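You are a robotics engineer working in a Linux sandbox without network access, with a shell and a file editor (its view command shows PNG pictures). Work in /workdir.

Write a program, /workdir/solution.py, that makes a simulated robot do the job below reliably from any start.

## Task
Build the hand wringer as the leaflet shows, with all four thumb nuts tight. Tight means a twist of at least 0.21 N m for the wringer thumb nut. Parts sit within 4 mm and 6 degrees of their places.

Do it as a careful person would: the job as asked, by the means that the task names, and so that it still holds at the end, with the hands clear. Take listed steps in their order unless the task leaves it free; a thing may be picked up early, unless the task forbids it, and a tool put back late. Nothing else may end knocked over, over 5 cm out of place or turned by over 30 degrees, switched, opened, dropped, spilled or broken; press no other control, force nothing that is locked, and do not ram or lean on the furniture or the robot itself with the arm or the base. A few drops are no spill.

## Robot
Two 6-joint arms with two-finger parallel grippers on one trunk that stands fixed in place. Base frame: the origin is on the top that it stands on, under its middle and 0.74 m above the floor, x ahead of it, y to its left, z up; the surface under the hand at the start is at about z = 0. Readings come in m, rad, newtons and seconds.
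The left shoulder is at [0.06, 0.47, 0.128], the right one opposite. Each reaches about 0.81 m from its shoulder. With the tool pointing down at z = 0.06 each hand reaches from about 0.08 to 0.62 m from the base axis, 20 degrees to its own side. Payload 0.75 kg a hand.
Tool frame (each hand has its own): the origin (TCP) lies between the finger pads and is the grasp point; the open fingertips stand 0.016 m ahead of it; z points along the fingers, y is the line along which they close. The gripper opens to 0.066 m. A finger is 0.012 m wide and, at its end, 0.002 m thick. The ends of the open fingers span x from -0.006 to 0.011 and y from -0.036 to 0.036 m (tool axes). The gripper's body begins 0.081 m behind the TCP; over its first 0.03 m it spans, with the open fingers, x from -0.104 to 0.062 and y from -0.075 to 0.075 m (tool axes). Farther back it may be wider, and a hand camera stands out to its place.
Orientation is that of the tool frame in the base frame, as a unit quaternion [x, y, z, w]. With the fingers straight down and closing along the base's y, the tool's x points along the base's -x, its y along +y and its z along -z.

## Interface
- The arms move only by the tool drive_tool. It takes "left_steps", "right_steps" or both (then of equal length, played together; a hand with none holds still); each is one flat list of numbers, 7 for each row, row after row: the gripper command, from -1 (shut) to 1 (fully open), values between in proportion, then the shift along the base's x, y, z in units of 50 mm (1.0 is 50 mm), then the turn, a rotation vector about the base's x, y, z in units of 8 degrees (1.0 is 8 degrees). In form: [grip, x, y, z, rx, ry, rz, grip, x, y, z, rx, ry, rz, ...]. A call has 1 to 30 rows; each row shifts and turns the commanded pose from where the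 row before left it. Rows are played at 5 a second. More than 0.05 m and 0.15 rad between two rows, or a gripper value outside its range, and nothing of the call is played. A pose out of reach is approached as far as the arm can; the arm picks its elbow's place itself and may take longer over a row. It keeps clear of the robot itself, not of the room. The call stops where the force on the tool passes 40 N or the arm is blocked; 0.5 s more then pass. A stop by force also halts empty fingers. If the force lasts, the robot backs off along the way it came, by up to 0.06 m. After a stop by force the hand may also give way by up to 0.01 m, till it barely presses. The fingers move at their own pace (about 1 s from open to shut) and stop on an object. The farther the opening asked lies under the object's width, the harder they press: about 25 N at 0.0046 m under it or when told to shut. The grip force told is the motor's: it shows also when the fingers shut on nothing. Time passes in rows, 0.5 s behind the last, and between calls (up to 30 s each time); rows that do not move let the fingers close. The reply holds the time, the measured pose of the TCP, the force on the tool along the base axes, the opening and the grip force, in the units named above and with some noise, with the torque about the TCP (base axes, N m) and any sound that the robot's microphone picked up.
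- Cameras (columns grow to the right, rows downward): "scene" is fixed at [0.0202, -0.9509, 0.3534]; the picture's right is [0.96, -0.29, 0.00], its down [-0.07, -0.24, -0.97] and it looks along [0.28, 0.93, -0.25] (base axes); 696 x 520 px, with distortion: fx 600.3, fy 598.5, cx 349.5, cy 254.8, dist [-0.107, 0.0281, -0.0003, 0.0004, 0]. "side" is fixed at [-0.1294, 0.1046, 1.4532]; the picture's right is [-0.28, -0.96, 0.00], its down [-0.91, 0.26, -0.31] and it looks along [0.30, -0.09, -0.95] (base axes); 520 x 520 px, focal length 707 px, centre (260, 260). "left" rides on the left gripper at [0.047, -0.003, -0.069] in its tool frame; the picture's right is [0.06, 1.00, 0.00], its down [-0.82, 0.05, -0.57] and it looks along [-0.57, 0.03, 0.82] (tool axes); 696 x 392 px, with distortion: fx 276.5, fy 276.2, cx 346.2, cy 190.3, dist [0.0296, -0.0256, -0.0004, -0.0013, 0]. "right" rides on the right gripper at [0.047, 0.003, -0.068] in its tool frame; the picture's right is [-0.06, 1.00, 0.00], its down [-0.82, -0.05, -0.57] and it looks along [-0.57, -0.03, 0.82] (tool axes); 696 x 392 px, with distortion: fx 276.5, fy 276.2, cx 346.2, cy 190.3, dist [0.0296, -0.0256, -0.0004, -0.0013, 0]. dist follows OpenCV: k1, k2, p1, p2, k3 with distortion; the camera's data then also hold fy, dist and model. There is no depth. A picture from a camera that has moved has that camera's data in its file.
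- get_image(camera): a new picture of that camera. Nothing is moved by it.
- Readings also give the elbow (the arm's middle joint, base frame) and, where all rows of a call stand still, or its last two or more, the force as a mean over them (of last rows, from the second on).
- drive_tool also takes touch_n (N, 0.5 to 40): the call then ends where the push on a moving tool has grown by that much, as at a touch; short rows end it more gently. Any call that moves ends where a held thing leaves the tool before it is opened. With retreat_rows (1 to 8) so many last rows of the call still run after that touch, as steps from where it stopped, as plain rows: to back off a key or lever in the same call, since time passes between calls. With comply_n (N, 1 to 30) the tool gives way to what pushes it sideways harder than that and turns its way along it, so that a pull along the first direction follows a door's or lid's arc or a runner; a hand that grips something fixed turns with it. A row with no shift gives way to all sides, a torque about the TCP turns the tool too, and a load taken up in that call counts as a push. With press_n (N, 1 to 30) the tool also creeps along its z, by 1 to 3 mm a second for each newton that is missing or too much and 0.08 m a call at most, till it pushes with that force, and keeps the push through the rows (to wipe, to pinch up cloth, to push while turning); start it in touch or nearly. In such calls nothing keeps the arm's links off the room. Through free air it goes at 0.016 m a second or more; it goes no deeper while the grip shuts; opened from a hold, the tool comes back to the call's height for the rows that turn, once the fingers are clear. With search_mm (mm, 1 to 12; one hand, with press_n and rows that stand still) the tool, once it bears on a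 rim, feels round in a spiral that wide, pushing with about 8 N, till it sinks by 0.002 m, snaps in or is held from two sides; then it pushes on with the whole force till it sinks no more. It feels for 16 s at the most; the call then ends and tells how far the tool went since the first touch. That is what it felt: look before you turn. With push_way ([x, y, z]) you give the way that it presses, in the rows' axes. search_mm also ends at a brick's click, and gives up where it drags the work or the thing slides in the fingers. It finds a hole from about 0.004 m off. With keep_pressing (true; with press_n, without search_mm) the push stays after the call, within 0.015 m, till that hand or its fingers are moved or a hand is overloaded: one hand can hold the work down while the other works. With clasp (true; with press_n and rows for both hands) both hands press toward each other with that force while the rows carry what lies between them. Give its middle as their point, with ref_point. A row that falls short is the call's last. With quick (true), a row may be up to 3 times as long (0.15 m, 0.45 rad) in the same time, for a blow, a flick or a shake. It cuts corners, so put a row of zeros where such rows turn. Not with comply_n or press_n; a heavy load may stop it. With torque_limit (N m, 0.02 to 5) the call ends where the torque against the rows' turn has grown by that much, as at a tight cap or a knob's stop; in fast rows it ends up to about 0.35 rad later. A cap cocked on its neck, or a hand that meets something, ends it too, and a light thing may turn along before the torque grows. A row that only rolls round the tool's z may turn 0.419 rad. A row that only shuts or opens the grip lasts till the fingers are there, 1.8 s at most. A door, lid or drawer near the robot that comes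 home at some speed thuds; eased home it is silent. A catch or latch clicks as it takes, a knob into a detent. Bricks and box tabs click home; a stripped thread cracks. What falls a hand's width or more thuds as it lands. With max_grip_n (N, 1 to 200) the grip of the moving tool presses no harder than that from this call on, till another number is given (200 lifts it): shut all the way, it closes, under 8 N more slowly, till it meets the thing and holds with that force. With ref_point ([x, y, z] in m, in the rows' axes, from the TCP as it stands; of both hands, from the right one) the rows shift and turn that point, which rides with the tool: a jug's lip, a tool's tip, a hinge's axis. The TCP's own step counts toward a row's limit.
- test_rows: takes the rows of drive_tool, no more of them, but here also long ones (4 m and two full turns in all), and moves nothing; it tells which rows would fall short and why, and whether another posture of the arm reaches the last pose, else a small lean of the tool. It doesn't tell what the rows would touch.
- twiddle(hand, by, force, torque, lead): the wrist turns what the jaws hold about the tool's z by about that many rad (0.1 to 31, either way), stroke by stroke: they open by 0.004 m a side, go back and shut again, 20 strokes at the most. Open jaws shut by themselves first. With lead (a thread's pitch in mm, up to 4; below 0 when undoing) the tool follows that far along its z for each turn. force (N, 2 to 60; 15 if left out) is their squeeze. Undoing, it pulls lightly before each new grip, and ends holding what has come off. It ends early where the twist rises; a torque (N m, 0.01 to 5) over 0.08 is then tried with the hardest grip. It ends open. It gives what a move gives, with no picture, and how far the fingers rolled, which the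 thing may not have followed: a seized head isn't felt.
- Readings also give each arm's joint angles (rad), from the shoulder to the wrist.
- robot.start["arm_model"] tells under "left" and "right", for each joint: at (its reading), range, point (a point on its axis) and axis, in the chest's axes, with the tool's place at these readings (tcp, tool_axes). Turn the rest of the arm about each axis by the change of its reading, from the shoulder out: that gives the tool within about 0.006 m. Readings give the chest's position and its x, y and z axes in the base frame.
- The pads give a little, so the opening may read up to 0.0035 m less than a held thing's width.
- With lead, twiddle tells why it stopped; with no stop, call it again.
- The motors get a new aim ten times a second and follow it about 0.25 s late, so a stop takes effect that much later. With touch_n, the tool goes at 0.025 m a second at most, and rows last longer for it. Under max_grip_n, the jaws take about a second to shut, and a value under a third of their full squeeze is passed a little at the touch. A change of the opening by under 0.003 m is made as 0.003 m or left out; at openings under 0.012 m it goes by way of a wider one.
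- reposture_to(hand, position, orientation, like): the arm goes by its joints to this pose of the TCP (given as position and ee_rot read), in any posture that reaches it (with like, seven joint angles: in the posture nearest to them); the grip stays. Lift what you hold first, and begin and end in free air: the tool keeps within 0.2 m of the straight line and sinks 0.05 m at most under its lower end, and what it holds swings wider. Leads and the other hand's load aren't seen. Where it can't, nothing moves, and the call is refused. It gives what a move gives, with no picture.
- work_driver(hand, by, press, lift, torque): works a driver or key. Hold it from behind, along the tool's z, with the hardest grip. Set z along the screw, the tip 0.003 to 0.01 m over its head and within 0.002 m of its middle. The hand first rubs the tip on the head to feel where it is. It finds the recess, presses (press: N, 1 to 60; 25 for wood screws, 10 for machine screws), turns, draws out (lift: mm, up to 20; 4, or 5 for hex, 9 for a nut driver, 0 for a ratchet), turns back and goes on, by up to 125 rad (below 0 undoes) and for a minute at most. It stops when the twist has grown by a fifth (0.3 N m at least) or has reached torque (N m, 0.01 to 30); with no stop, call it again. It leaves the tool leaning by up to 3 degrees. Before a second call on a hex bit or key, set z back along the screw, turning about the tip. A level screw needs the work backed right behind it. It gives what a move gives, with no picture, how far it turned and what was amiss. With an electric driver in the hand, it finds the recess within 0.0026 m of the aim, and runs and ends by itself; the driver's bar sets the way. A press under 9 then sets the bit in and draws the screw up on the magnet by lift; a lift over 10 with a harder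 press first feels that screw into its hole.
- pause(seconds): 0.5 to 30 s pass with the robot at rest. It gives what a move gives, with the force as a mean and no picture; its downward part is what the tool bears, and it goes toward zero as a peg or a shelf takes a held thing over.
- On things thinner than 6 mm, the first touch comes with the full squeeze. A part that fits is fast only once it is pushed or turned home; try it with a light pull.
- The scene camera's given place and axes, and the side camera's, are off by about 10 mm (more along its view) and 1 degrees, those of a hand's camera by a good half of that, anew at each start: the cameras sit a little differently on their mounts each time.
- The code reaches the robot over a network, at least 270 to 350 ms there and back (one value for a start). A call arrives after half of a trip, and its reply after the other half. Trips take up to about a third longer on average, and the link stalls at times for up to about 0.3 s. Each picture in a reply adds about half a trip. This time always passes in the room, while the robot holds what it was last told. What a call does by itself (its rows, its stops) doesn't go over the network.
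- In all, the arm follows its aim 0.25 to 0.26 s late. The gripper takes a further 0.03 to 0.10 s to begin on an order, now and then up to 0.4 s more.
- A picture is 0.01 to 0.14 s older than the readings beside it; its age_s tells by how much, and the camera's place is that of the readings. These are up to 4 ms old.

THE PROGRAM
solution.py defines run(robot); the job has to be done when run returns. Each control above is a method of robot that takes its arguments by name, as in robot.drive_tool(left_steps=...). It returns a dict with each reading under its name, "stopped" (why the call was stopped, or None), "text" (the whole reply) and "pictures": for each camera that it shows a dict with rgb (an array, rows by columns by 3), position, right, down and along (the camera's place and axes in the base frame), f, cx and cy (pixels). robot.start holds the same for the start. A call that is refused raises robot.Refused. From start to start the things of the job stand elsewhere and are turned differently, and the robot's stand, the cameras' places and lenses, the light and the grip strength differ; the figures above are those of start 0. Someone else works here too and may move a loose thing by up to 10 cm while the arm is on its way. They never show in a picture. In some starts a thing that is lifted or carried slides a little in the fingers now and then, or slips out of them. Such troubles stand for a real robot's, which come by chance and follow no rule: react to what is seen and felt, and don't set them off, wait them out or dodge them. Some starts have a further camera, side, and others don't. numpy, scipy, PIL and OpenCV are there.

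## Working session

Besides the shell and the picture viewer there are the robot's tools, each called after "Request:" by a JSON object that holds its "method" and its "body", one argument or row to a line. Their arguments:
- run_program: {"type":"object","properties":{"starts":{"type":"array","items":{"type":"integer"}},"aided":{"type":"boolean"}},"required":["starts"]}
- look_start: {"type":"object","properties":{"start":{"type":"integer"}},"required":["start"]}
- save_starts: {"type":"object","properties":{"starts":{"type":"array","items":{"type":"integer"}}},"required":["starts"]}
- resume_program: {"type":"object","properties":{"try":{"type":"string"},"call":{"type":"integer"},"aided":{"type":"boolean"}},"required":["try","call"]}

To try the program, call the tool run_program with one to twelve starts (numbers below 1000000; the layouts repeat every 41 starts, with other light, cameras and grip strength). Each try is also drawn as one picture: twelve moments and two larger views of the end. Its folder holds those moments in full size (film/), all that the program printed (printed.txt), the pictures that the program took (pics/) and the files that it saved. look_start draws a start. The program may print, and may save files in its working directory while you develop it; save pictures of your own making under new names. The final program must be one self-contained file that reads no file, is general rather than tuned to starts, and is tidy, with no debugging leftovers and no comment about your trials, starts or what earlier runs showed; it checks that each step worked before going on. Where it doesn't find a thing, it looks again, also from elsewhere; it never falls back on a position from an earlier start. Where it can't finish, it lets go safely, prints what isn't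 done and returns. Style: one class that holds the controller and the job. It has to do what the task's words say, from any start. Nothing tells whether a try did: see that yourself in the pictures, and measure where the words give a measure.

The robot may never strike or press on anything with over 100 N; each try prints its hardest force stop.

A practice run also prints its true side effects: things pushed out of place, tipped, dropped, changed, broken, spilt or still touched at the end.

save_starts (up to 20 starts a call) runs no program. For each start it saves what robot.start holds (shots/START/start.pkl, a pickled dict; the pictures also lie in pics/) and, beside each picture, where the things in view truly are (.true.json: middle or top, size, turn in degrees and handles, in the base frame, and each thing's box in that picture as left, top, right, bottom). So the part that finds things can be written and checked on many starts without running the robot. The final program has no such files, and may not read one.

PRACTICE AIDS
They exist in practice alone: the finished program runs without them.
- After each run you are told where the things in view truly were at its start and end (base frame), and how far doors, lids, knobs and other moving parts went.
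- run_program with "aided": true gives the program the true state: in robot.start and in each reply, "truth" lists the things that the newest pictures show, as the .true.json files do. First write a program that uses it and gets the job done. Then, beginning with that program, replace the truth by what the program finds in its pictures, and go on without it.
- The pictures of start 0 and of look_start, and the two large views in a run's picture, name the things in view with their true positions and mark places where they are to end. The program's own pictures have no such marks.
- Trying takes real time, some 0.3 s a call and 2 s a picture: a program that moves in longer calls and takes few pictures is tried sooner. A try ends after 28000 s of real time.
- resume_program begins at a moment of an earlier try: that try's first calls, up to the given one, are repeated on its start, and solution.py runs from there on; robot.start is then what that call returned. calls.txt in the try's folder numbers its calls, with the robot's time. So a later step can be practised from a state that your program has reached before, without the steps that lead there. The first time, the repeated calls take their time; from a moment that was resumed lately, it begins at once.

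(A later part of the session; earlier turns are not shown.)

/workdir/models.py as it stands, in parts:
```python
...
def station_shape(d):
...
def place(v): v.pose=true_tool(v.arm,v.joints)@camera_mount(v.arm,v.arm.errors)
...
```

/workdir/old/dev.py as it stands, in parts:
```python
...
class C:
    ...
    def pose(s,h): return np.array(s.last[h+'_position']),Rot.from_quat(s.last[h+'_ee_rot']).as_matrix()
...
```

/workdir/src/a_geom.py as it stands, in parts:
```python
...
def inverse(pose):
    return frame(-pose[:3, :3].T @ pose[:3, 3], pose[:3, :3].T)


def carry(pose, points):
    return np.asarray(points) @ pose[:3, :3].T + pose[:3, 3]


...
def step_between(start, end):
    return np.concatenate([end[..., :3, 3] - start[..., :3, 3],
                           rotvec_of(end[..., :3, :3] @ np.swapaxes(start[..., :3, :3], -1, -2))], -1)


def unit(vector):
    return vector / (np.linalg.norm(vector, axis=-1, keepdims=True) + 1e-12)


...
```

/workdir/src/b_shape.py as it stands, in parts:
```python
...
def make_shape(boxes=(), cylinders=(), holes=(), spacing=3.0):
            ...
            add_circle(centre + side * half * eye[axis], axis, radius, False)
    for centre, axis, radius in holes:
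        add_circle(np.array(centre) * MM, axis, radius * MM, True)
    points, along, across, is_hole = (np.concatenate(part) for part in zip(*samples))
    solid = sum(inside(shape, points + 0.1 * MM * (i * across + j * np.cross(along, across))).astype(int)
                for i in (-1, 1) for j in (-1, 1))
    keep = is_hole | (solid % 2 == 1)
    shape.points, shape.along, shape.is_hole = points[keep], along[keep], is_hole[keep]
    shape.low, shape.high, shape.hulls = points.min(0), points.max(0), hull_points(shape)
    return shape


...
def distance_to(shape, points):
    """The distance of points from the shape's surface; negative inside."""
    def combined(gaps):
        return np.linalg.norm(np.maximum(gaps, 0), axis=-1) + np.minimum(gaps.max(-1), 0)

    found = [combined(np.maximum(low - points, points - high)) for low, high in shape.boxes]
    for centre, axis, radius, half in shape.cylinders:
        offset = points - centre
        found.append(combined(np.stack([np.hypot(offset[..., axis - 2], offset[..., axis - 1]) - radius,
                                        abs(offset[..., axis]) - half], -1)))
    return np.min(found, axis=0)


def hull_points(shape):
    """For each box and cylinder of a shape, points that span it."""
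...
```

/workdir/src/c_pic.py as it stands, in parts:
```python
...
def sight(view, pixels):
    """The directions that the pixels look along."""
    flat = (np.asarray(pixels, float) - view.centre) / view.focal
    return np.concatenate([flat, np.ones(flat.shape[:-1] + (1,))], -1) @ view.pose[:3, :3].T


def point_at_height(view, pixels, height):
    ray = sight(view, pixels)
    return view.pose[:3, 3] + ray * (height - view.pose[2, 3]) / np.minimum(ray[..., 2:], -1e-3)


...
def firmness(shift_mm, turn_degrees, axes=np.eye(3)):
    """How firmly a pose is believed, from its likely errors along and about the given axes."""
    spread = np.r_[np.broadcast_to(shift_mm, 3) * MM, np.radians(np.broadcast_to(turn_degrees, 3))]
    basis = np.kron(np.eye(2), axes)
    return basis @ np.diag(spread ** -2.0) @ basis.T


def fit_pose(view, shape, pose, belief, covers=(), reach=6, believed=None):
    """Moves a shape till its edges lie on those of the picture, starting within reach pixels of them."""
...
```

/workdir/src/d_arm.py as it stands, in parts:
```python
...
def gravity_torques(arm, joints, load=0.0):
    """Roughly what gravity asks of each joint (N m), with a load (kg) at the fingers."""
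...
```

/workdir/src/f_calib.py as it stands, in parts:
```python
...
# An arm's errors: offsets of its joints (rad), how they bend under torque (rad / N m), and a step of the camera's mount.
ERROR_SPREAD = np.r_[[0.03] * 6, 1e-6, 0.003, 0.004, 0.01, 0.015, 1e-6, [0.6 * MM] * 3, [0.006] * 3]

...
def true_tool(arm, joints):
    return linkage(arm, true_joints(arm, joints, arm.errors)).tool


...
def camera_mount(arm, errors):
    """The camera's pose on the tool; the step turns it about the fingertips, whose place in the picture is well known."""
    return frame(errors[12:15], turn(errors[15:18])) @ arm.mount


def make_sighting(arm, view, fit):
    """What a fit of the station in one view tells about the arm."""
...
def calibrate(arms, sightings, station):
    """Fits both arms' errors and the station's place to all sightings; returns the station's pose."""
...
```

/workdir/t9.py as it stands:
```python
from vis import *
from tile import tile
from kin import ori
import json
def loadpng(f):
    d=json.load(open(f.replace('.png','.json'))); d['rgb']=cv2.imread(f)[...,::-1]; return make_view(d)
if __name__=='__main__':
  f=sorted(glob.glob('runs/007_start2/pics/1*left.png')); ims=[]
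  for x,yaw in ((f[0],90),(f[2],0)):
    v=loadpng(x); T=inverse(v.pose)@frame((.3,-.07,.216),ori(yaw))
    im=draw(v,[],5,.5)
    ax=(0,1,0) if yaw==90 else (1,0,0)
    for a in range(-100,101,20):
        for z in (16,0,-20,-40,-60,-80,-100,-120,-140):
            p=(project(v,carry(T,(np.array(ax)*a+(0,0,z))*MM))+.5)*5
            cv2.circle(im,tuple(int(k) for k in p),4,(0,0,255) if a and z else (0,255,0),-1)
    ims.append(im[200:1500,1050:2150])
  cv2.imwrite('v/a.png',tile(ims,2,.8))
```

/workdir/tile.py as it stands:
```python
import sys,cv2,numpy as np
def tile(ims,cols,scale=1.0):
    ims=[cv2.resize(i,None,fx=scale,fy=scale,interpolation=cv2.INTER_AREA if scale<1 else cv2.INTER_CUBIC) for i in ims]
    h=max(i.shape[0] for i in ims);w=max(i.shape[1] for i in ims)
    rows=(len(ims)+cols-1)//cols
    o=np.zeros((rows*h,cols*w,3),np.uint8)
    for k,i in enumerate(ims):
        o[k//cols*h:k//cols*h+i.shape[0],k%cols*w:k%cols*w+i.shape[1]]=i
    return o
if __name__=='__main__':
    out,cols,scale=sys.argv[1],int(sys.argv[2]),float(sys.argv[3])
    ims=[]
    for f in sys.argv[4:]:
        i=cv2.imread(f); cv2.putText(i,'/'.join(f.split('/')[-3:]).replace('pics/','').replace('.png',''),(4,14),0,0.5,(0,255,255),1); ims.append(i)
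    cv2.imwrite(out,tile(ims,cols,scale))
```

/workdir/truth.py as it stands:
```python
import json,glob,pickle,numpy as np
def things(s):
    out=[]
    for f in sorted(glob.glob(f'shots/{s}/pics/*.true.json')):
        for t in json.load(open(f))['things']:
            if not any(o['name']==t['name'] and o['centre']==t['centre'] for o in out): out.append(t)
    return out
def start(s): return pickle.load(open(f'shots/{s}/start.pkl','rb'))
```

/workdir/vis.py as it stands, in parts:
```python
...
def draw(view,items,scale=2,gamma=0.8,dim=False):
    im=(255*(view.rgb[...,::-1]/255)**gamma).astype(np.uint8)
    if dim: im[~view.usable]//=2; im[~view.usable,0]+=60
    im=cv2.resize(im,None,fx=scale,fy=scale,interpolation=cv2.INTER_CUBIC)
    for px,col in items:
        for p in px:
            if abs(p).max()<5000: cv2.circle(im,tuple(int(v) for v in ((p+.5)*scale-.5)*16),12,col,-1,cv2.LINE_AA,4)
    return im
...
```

View /workdir/v/a.png

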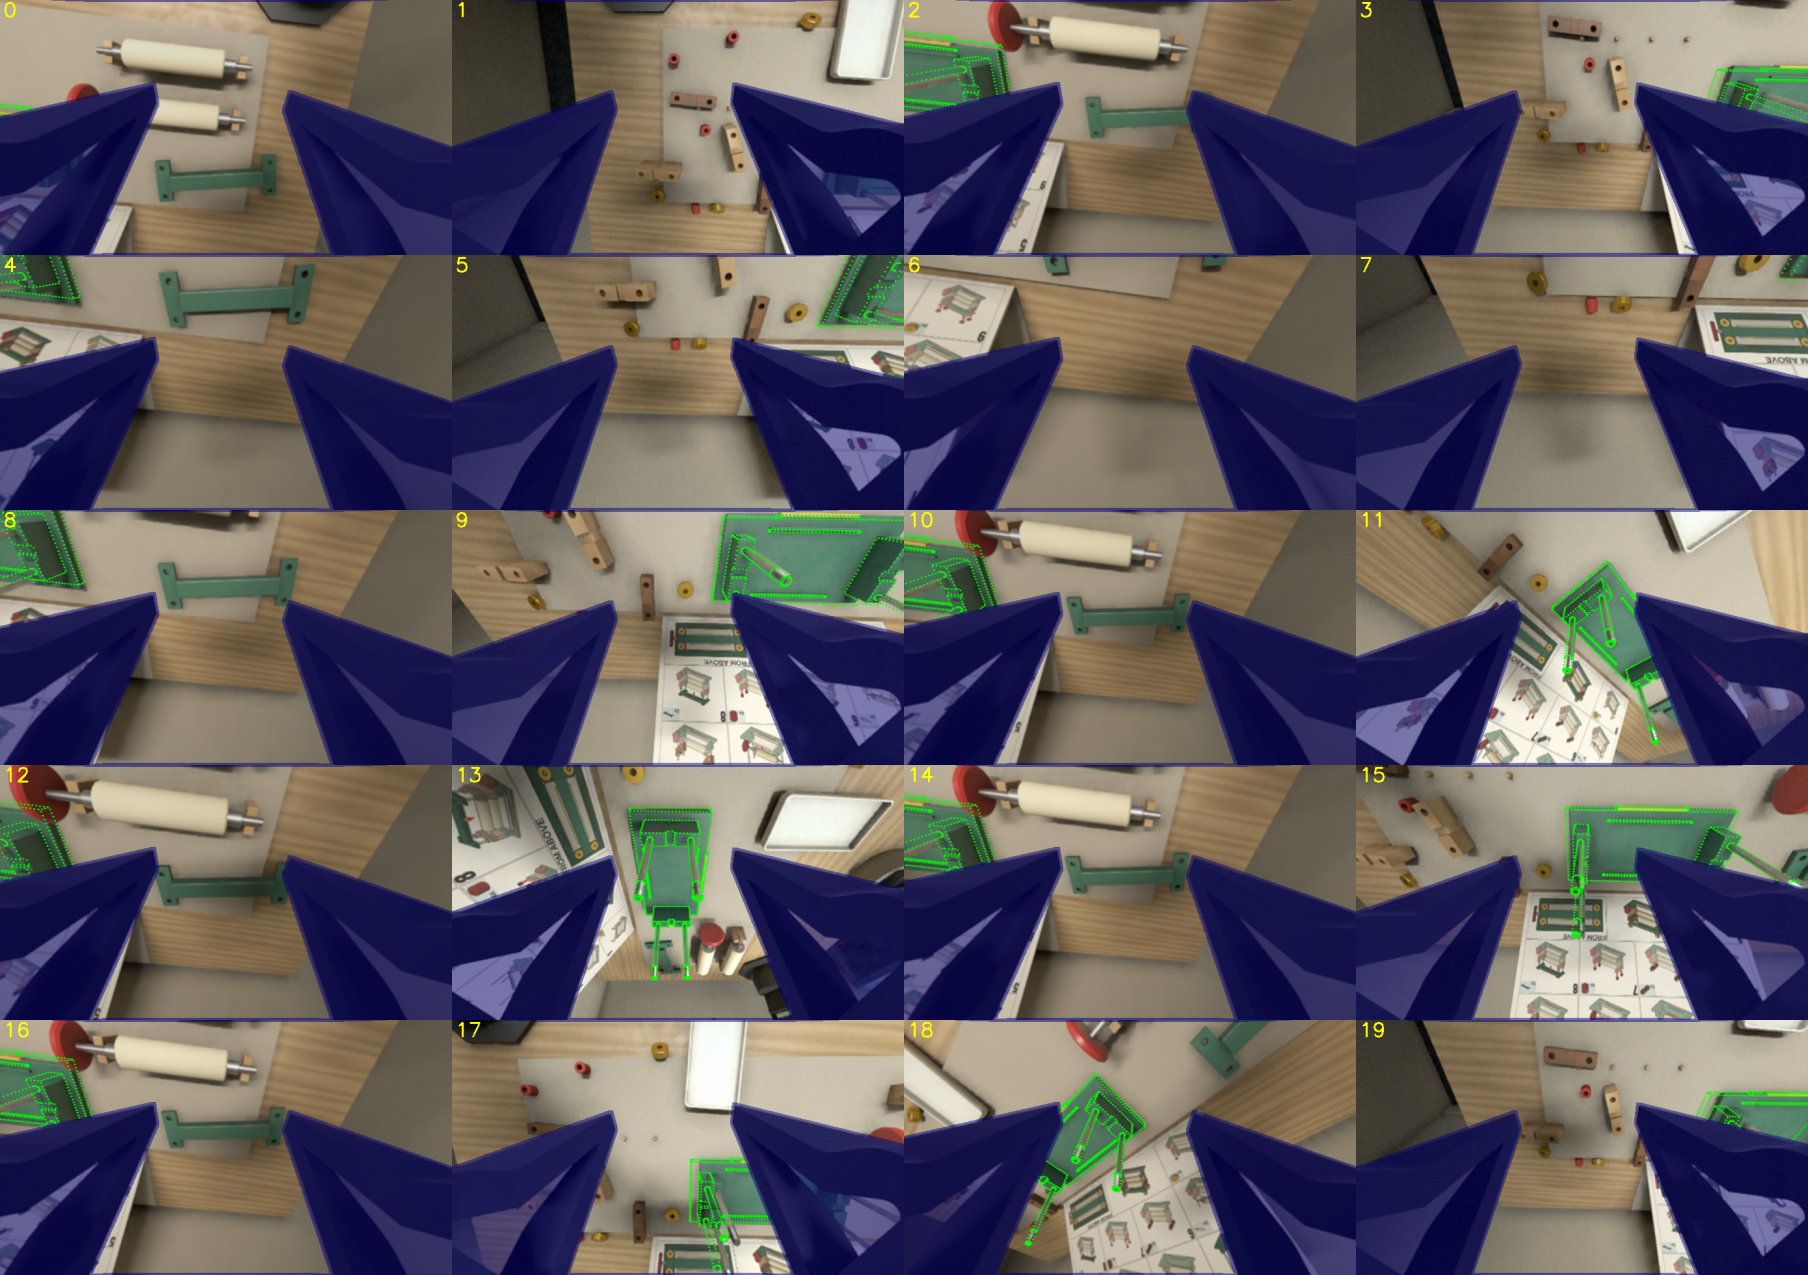

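```bash
cd /workdir; cat > u6.py <<'E'
from models import *
import sys,vis
S=station_shape(dB)
run='004_start8'
V,arms,B=pickle.load(open('cache/%s.pkl'%run,'rb'))
for v in V: v.rgb=v.rgb.astype(np.float32)
for A in arms.values(): A.errors[6:]=0
for it in range(4):
    sights=[]
    for k,v in enumerate(V):
        place(v)
        f=max((fit_pose(v,S,B,firmness(10,2),reach=r) for r in (5,11,16)),key=lambda f:f.support); f=fit_pose(v,S,f.pose,firmness(20,4),reach=3)
        if f.support>.5 and f.share>.3: x=make_sighting(v.arm,v,f); x.k=k; x.sup=f.support; x.share=f.share; sights.append(x)
    for _ in range(3): B=calibrate(list(arms.values()),sights,B)
    r=[x.root@step_between(inverse(true_tool(x.arm,x.joints)@camera_mount(x.arm,x.arm.errors))@B,x.seen) for x in sights]
    print(len(sights),np.mean(np.square(r)),B[:3,3])
for h,A in arms.items(): print(h,np.degrees(A.errors[:6]),A.errors[6:12]*1e3,A.errors[12:15]*1e3,np.degrees(A.errors[15:]))
for x in sights:
    C=true_tool(x.arm,x.joints)@camera_mount(x.arm,x.arm.errors); d=step_between(B,C@x.seen)
    print(x.k,x.arm.hand[0],'%.2f %.2f'%(x.sup,x.share),(d[:3]*1e3).round(1),np.degrees(d[3:]).round(2),np.degrees(x.joints).round(0),gravity_torques(x.arm,x.joints).round(2)[1:5])
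pickle.dump((arms,B,sights),open('cache/s8.pkl','wb'))
E
python u6.py
```

```text
30 5.264575845933701 [ 0.423 -0.001  0.009]
42 5.736951237070849 [ 0.424 -0.003  0.009]
45 1.2880400801938034 [ 0.425 -0.002  0.009]
45 0.6906727935566679 [ 0.425 -0.002  0.009]
left [ 0.279 -0.474 -0.334 -1.001 -0.824  1.099] [-0.     1.043  0.892  2.823 -0.731 -0.   ] [ 0.728 -0.449 -0.085] [ 0.188 -0.17   0.043]
right [ 0.305  0.121 -0.002 -1.42   0.002  0.479] [ 0.     0.331 -1.274  1.467  2.612 -0.   ] [0.027 0.297 0.412] [-0.141 -0.319  0.019]
0 l 0.55 0.98 [-0.7 -0.7  0.7] [0.03 0.07 0.06] [-42.   9.  75.  -0.  97.   7.] [ 5.09  3.21  0.   -0.  ]
1 l 0.56 0.96 [-0.4  0.2  0.5] [ 0.06 -0.11  0.03] [-46.  30.  47.   1. 113.   4.] [ 6.61  3.03 -0.01 -0.12]
2 l 0.54 0.94 [-0.3 -0.   0.1] [ 0.01 -0.07 -0.01] [-46.  30.  51.  -1. 100.  44.] [ 6.71  3.18  0.01 -0.02]
3 l 0.57 1.00 [-0.3 -0.6  0.6] [-0.03 -0.03 -0.  ] [-37.  21.  68.  -8.  87.  52.] [6.15 3.29 0.1  0.05]
4 l 0.56 0.90 [-0.2 -0.3 -0.1] [-0.02  0.04 -0.01] [-43.  29.  54.  -8.  92.  47.] [6.76 3.28 0.1  0.07]
5 l 0.59 0.48 [0.4 0.5 0.3] [ 0.18 -0.16 -0.12] [-46.  27.  59. -11.  72.  25.] [6.86 3.49 0.12 0.26]
6 l 0.57 0.62 [ 0.5  0.3 -0.5] [ 0.13 -0.4  -0.09] [-46.  36.  40.   1. 104. -45.] [ 7.12  3.14 -0.01 -0.01]
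7 l 0.51 0.73 [ 0.1  0.2 -0.6] [ 0.08 -0.12 -0.17] [-50.  27.  57.   1.  97. -50.] [ 6.58  3.2  -0.01 -0.02]
8 l 0.59 0.64 [-0.2  0.2 -0.1] [-0.08  0.5   0.  ] [-54.  24.  63.  -8.  83. -54.] [6.51 3.36 0.09 0.13]
9 l 0.60 0.58 [-0.4  0.7  0.2] [0.19 0.02 0.16] [-53.  33.  49. -19.  88. -55.] [7.06 3.32 0.22 0.12]
12 l 0.59 0.87 [ 0.1 -0.3 -0.6] [-0.14  0.28 -0.07] [-58.  17.  72.   5.  84. -28.] [ 5.87  3.33 -0.06  0.1 ]
13 l 0.62 0.73 [ 0.  -0.1 -0.2] [-0.11  0.25 -0.12] [-60.  17.  83.   6.  72. -32.] [ 5.85  3.3  -0.07  0.11]
14 l 0.65 0.53 [-0.1  0.5 -0.1] [0.05 0.19 0.09] [-64.  25.  78.   7.  61. -75.] [ 6.53  3.34 -0.07  0.19]
15 l 0.56 0.42 [ 0.2  0.3 -0. ] [0.12 0.05 0.11] [-60.  21.  89.  10.  67. -64.] [ 5.95  3.1  -0.11  0.04]
16 l 0.58 0.69 [ 0.3 -0.1 -0.6] [0.01 0.2  0.04] [-57.  20.  61.   1. 100. -57.] [ 6.02  3.19 -0.01 -0.01]
18 l 0.56 0.44 [-0.   0.   0.1] [ 0.29 -0.24 -0.02] [ -43.   30.   49.   -6.   97. -134.] [6.81 3.23 0.07 0.05]
19 l 0.54 0.56 [ 0.2 -1.3  0.8] [-0.17 -0.19  0.08] [ -39.   23.   65.  -18.   79. -128.] [6.4  3.39 0.22 0.15]
20 l 0.55 0.63 [-0.2 -0.1  0. ] [ 0.09 -0.21  0.04] [-42.  23.  58.   1. 100. -43.] [ 6.22  3.18 -0.01 -0.01]
21 l 0.60 0.71 [ 0.3  0.1 -0.2] [-0.08  0.09 -0.11] [-50.  24.  64. -24.  92. -54.] [ 6.37  3.23  0.28 -0.  ]
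22 l 0.60 0.55 [ 0.3 -0.   0. ] [-0.11  0.11 -0.06] [-50.  25.  64. -24.  92. -54.] [ 6.39  3.22  0.28 -0.01]
23 l 0.61 0.39 [ 0.4 -0.  -0.3] [-0.09  0.13 -0.03] [-50.  25.  64. -24.  92. -54.] [ 6.39  3.23  0.28 -0.01]
26 l 0.60 0.69 [ 0.4 -0.  -0.1] [-0.11  0.14 -0.06] [-50.  25.  65. -23.  91. -54.] [ 6.39  3.23  0.28 -0.01]
28 r 0.62 0.73 [-0.6 -0.3  0.6] [-0.01  0.24 -0.08] [42.  9. 75.  0. 96. -8.] [ 5.09  3.21 -0.01 -0.01]
29 r 0.65 0.75 [-0.1 -0.1  0.3] [ 0.04 -0.04 -0.07] [ 46.  31.  47.  -0. 113.  -4.] [ 6.63  3.03  0.   -0.12]
30 r 0.65 0.93 [0.1 0.  0.1] [ 0.03 -0.03  0.02] [ 46.  30.  51.   1. 101. -44.] [ 6.72  3.17 -0.01 -0.02]
31 r 0.65 1.00 [-0.3  0.3 -0.1] [ 0.   -0.03  0.02] [ 37.  20.  68.   9.  87. -52.] [ 6.12  3.29 -0.11  0.06]
32 r 0.66 0.93 [0.1 0.3 0.1] [ 0.05 -0.02  0.  ] [ 43.  29.  54.   8.  92. -47.] [ 6.75  3.28 -0.1   0.07]
33 r 0.66 0.53 [ 0.2 -1.2  0.4] [ 0.21 -0.04  0.25] [ 46.  27.  59.  11.  72. -25.] [ 6.85  3.49 -0.13  0.25]
34 r 0.67 0.58 [ 0.4 -0.2  0.1] [-0.1  -0.2   0.06] [ 46.  37.  39.  -1. 105.  45.] [ 7.14  3.13  0.01 -0.01]
35 r 0.63 0.72 [-0.3 -0.3  0. ] [-0.13  0.04 -0.07] [50. 28. 56. -1. 97. 50.] [ 6.59  3.2   0.01 -0.02]
36 r 0.67 0.64 [-0.1 -0.2 -0.1] [ 0.    0.21 -0.01] [54. 24. 63.  8. 82. 54.] [ 6.5   3.37 -0.1   0.13]
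37 r 0.71 0.56 [ 0.5  0.3 -1.7] [ 0.19 -0.39 -0.27] [53. 33. 49. 19. 88. 56.] [ 7.08  3.32 -0.23  0.12]
40 r 0.71 0.78 [0.5 0.2 0.1] [0.08 0.13 0.07] [58. 17. 71. -5. 84. 28.] [5.87 3.34 0.06 0.1 ]
41 r 0.72 0.64 [-0.3  0.1  0.4] [0.16 0.17 0.12] [60. 17. 83. -5. 71. 31.] [5.85 3.3  0.06 0.11]
42 r 0.70 0.49 [-0.7  0.3  0.3] [-0.07  0.27 -0.17] [64. 25. 79. -7. 60. 75.] [6.53 3.34 0.07 0.19]
43 r 0.64 0.42 [-0.1  0.5  0.1] [0.12 0.16 0.37] [ 60.  21.  89. -10.  67.  63.] [5.96 3.1  0.11 0.04]
44 r 0.69 0.70 [0.3 0.1 0.1] [0.07 0.17 0.02] [ 57.  20.  61.  -1. 100.  57.] [ 6.    3.19  0.01 -0.01]
46 r 0.64 0.43 [-0.1 -0.1 -0.4] [-0.07 -0.06  0.01] [ 43.  30.  50.   6.  95. 134.] [ 6.79  3.24 -0.08  0.06]
47 r 0.63 0.54 [0.  0.4 0.1] [-0.02 -0.06  0.01] [ 39.  22.  66.  18.  79. 128.] [ 6.38  3.39 -0.22  0.15]
48 r 0.66 0.53 [ 0.2 -0.1 -0.2] [-0.05 -0.12 -0.  ] [ 42.  23.  58.  -0. 100.  43.] [ 6.2   3.18  0.   -0.01]
49 r 0.71 0.61 [ 0.1 -0.1 -0.3] [ 0.02  0.07 -0.03] [50. 25. 64. 24. 92. 54.] [ 6.4   3.23 -0.29 -0.  ]
50 r 0.72 0.52 [0.  0.2 0.3] [0.04 0.1  0.01] [50. 25. 64. 24. 91. 54.] [ 6.41  3.23 -0.29 -0.  ]
51 r 0.73 0.36 [ 0.1  0.  -0. ] [0.01 0.06 0.06] [50. 25. 65. 24. 91. 54.] [ 6.41  3.23 -0.29 -0.  ]
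54 r 0.71 0.59 [ 0.   0.2 -0.1] [0.05 0.1  0.04] [50. 25. 65. 24. 91. 54.] [ 6.41  3.23 -0.29 -0.01]
55 r 0.71 0.36 [ 0.1  0.3 -0.8] [-0.13 -0.03 -0.11] [ 27. -16.  97.   0.  99.  27.] [ 2.75  3.2  -0.    0.  ]
```

```bash
cd /workdir
python - <<'E'
import re
p='src/b_shape.py'; s=open(p).read()
s=s.replace("""    shape.low, shape.high, shape.hulls = points.min(0), points.max(0), hull_points(shape)
""","""    shape.low, shape.high, shape.hulls = points.min(0), points.max(0), hull_points(shape)
    shape.corners = np.concatenate(shape.hulls)
""")
s=s.replace("""    found = [combined(np.maximum(low - points, points - high)) for low, high in shape.boxes]
""","""    found = [combined(np.maximum(low - points, points - high)) for low, high in shape.boxes]
""")
s+='''def surface_points(shape, spacing):
    """Points spread over the whole surface of a shape."""
    def spread(low, high):
        return np.linspace(low, high, int(np.ceil((high - low) / spacing)) + 1)

    found = []
    for low, high in shape.boxes:
        grid = np.stack(np.meshgrid(*map(spread, low, high)), -1).reshape(-1, 3)
        found.append(grid[np.any((grid == low) | (grid == high), axis=1)])
    for centre, axis, radius, half in shape.cylinders:
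        rings = [(radius, level) for level in spread(-half, half)]
        for size, level in rings + [(size, end) for size in spread(0, radius)[:-1] for end in (-half, half)]:
            angle = np.linspace(0, 2 * np.pi, int(7 * size / spacing) + 4, endpoint=False)[:, None]
            found.append(centre + np.roll(np.c_[0 * angle + level, size * np.cos(angle), size * np.sin(angle)], axis, 1))
    points = np.concatenate(found)
    return points[distance_to(shape, points) > -0.1 * MM]


'''
open(p,'w').write(s)
p='src/f_calib.py'; s=open(p).read()
s=s.replace("np.r_[[0.03] * 6, 1e-6, 0.003, 0.004, 0.01, 0.015, 1e-6, [0.6 * MM] * 3, [0.006] * 3]","np.r_[0.01, 0.01, 0.012, 0.03, 0.03, 0.05, 1e-6, 0.001, 0.0015, 0.004, 0.004, 1e-6,\n                     [0.5 * MM] * 3, [0.005] * 3]")
open(p,'w').write(s)
E
python - <<'E'
import sys; sys.path.insert(0,'/workdir')
from models import *
# overlay guesses of the fixed things on calibrated views
S=station_shape(dB)
V,arms,B=pickle.load(open('cache/005_start3.pkl','rb'))
ims=[]
for k,v in enumerate(V):
    v.rgb=v.rgb.astype(np.float32)
    im=draw(v,[],1); cv2.putText(im,str(k),(5,25),0,1,(0,255,255),2); ims.append(im)
cv2.imwrite('v/a.png',tile(ims[:20],4,.65))
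E
```

```text
(no output)
```

View /workdir/v/a.png

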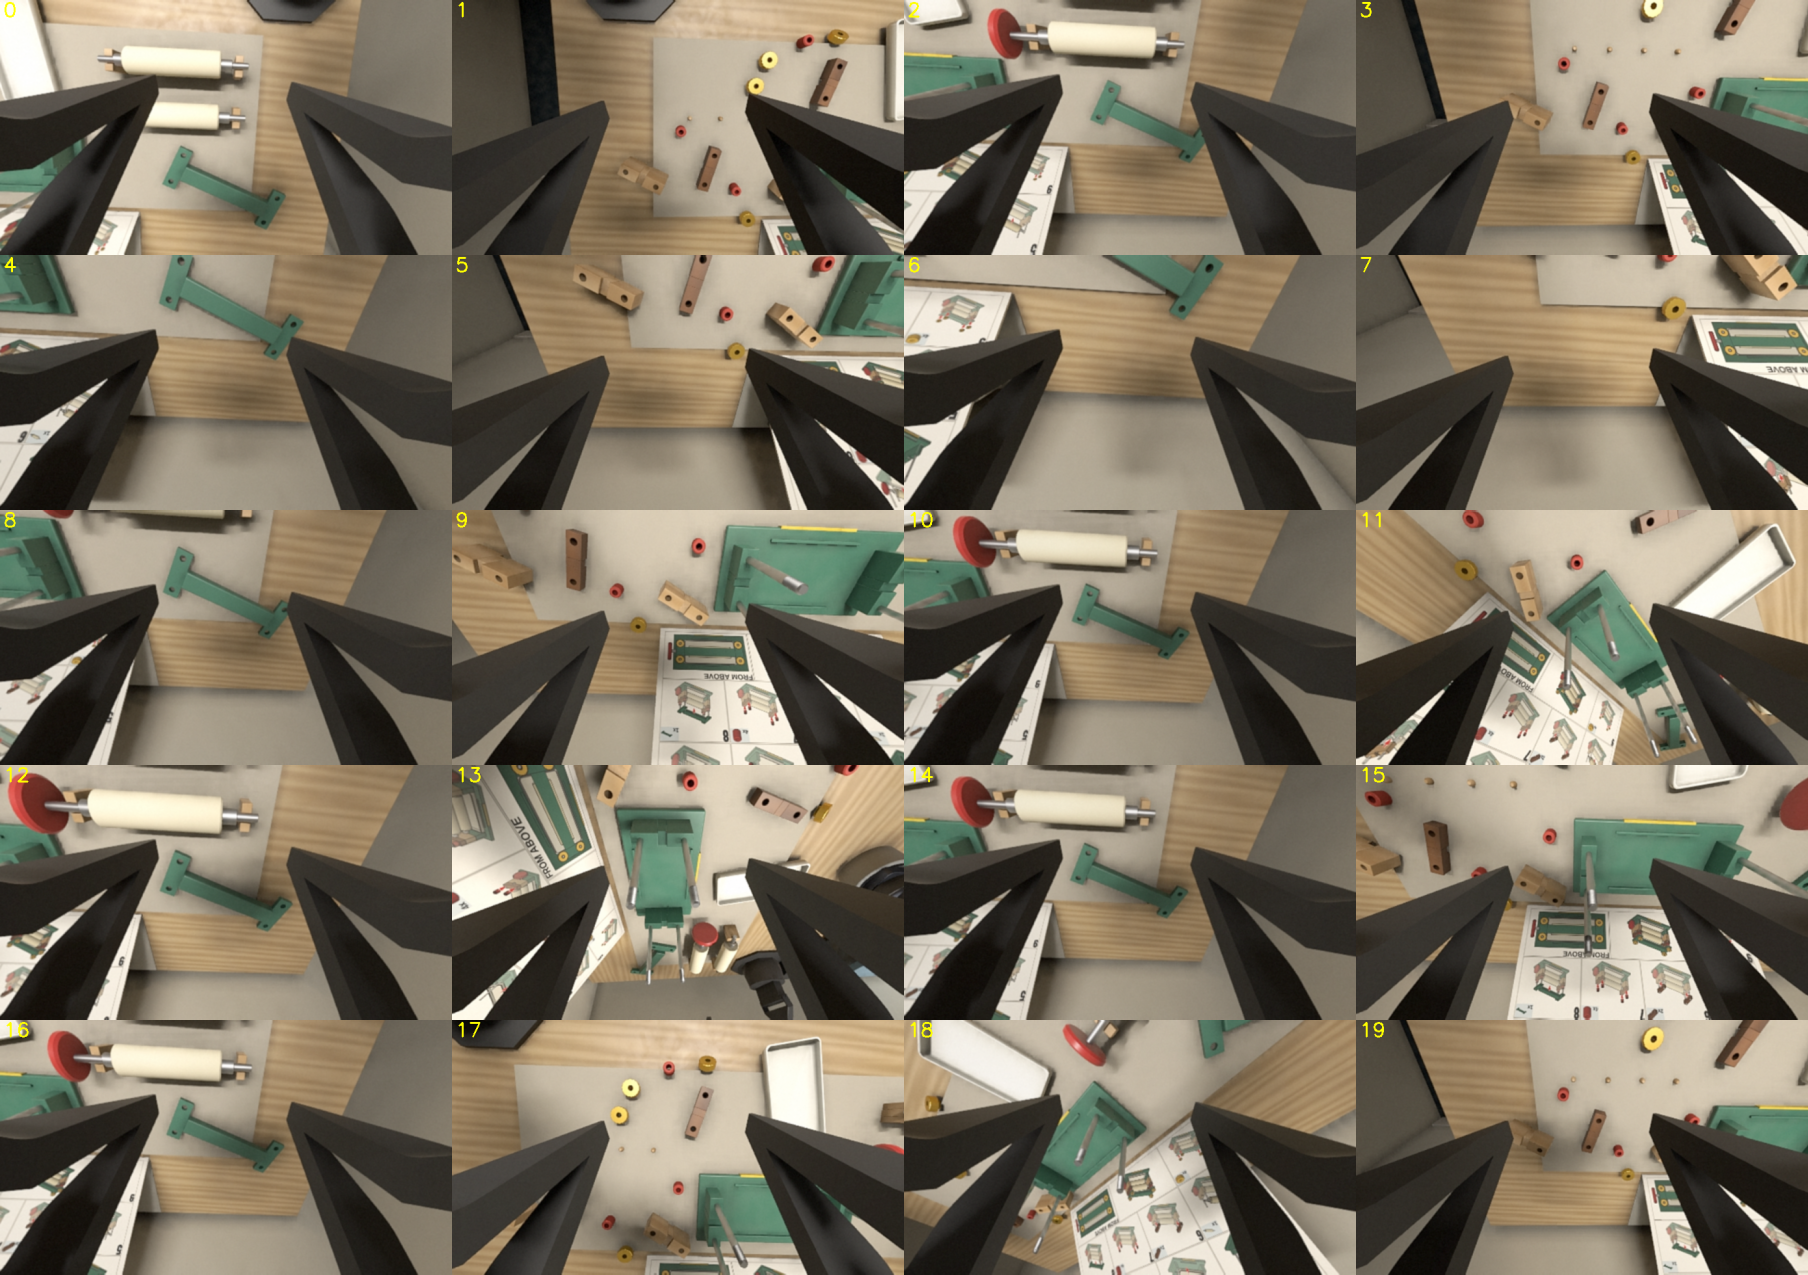

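```bash
cd /workdir; cat > u7.py <<'E'
from models import *
from t9 import loadpng
V,arms,B=pickle.load(open('cache/005_start3.pkl','rb'))
def P(k,x,y,h):
    v=V[k]; px=np.array([x-452*(k%4),y-255*(k//4)])/.65
    return (carry(inverse(B),point_at_height(v,px,h))*1e3).round(0)
print('pegs',[P(3,x,y,.013) for x,y in((1574,48),(1609,49),(1643,50),(1677,52))])
print('leaf',P(9,660,629,0),P(19,1645,1177,0),P(10,1057,640,0),'mat',P(1,654,39,.009),P(1,653,216,.009),P(0,262,36,.009))
print('cradle',P(0,116,49,.045),P(0,116,70,.045),P(0,236,55,.045),P(0,236,76,.045),'wall',P(3,1540,225,0))
a=loadpng('start0/pics/000_side.png'); b=loadpng('start0/pics/000_scene.png')
def und(f,px):
    d=json.load(open(f)); K=np.array([[d['f'],0,d['cx']],[0,d.get('fy',d['f']),d['cy']],[0,0,1]])
    return cv2.undistortPoints(np.array([[px]],float),K,np.array(d.get('dist',[0.]*5)),P=K)[0,0]
for pa,pb in(((93,75),(485,147)),((303,26),(620,167)),((315,152),(555,338))):
    pb=und('start0/pics/000_scene.json',pb); A=np.zeros((3,3));c=np.zeros(3)
    for v,p in((a,pa),(b,pb)):
        d=unit(sight(v,p)); M=np.eye(3)-np.outer(d,d); A+=M; c+=M@v.pose[:3,3]
    print(np.linalg.solve(A,c))
from truth import *
import glob
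ims=[cv2.imread(f'shots/{s}/pics/000_scene.png')[100:460,200:696] for s in range(0,40,2)]
cv2.imwrite('v/a.png',tile(ims,5,.7))
for s in range(0,40,4): print(s,start(s)['left_position'],start(s)['right_position'],start(s)['chest position'])
E
python u7.py
```

```text
pegs [array([-101., -365.,    4.]), array([-101., -311.,    4.]), array([-101., -256.,    4.]), array([-100., -201.,    4.])]
leaf [ 113. -211.   -9.] [ 119. -198.   -9.] [ 98. 216.  -9.] mat [-232. -428.    0.] [  93. -430.    0.] [-235.  429.    0.]
cradle [-193.  201.   36.] [-162.  199.   36.] [-194.  383.   36.] [-162.  385.   36.] wall [ 302. -443.   -9.]
[0.686 0.207 0.263]
[ 0.681 -0.215  0.264]
[ 0.557 -0.226 -0.004]
0 [0.2871, 0.0022, 0.2296] [0.2737, -0.392, 0.3253] [0.0001, 0.0002, 0.1279]
4 [0.3944, 0.4721, 0.202] [0.2781, -0.3138, 0.3626] [0.0, -0.0002, 0.128]
8 [0.3956, 0.4701, 0.2499] [0.3561, -0.3752, 0.2571] [0.0001, -0.0001, 0.1282]
12 [0.3966, 0.47, 0.2888] [0.3405, -0.4897, 0.2958] [0.0001, 0.0001, 0.128]
16 [0.3967, 0.4687, 0.3022] [0.351, -0.3835, 0.309] [-0.0001, -0.0002, 0.128]
20 [0.3948, 0.4679, 0.2018] [0.3174, -0.3895, 0.3274] [-0.0, -0.0, 0.128]
24 [0.3945, 0.4713, 0.202] [0.3331, -0.4002, 0.3344] [-0.0, -0.0001, 0.1279]
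28 [0.3945, 0.4685, 0.2022] [0.2779, -0.3131, 0.3406] [0.0002, -0.0, 0.1281]
32 [0.3968, 0.4693, 0.3023] [0.3611, -0.4536, 0.3099] [-0.0, 0.0002, 0.1281]
36 [0.2868, 0.0255, 0.23] [0.3906, -0.3463, 0.2585] [0.0, -0.0002, 0.1278]
```

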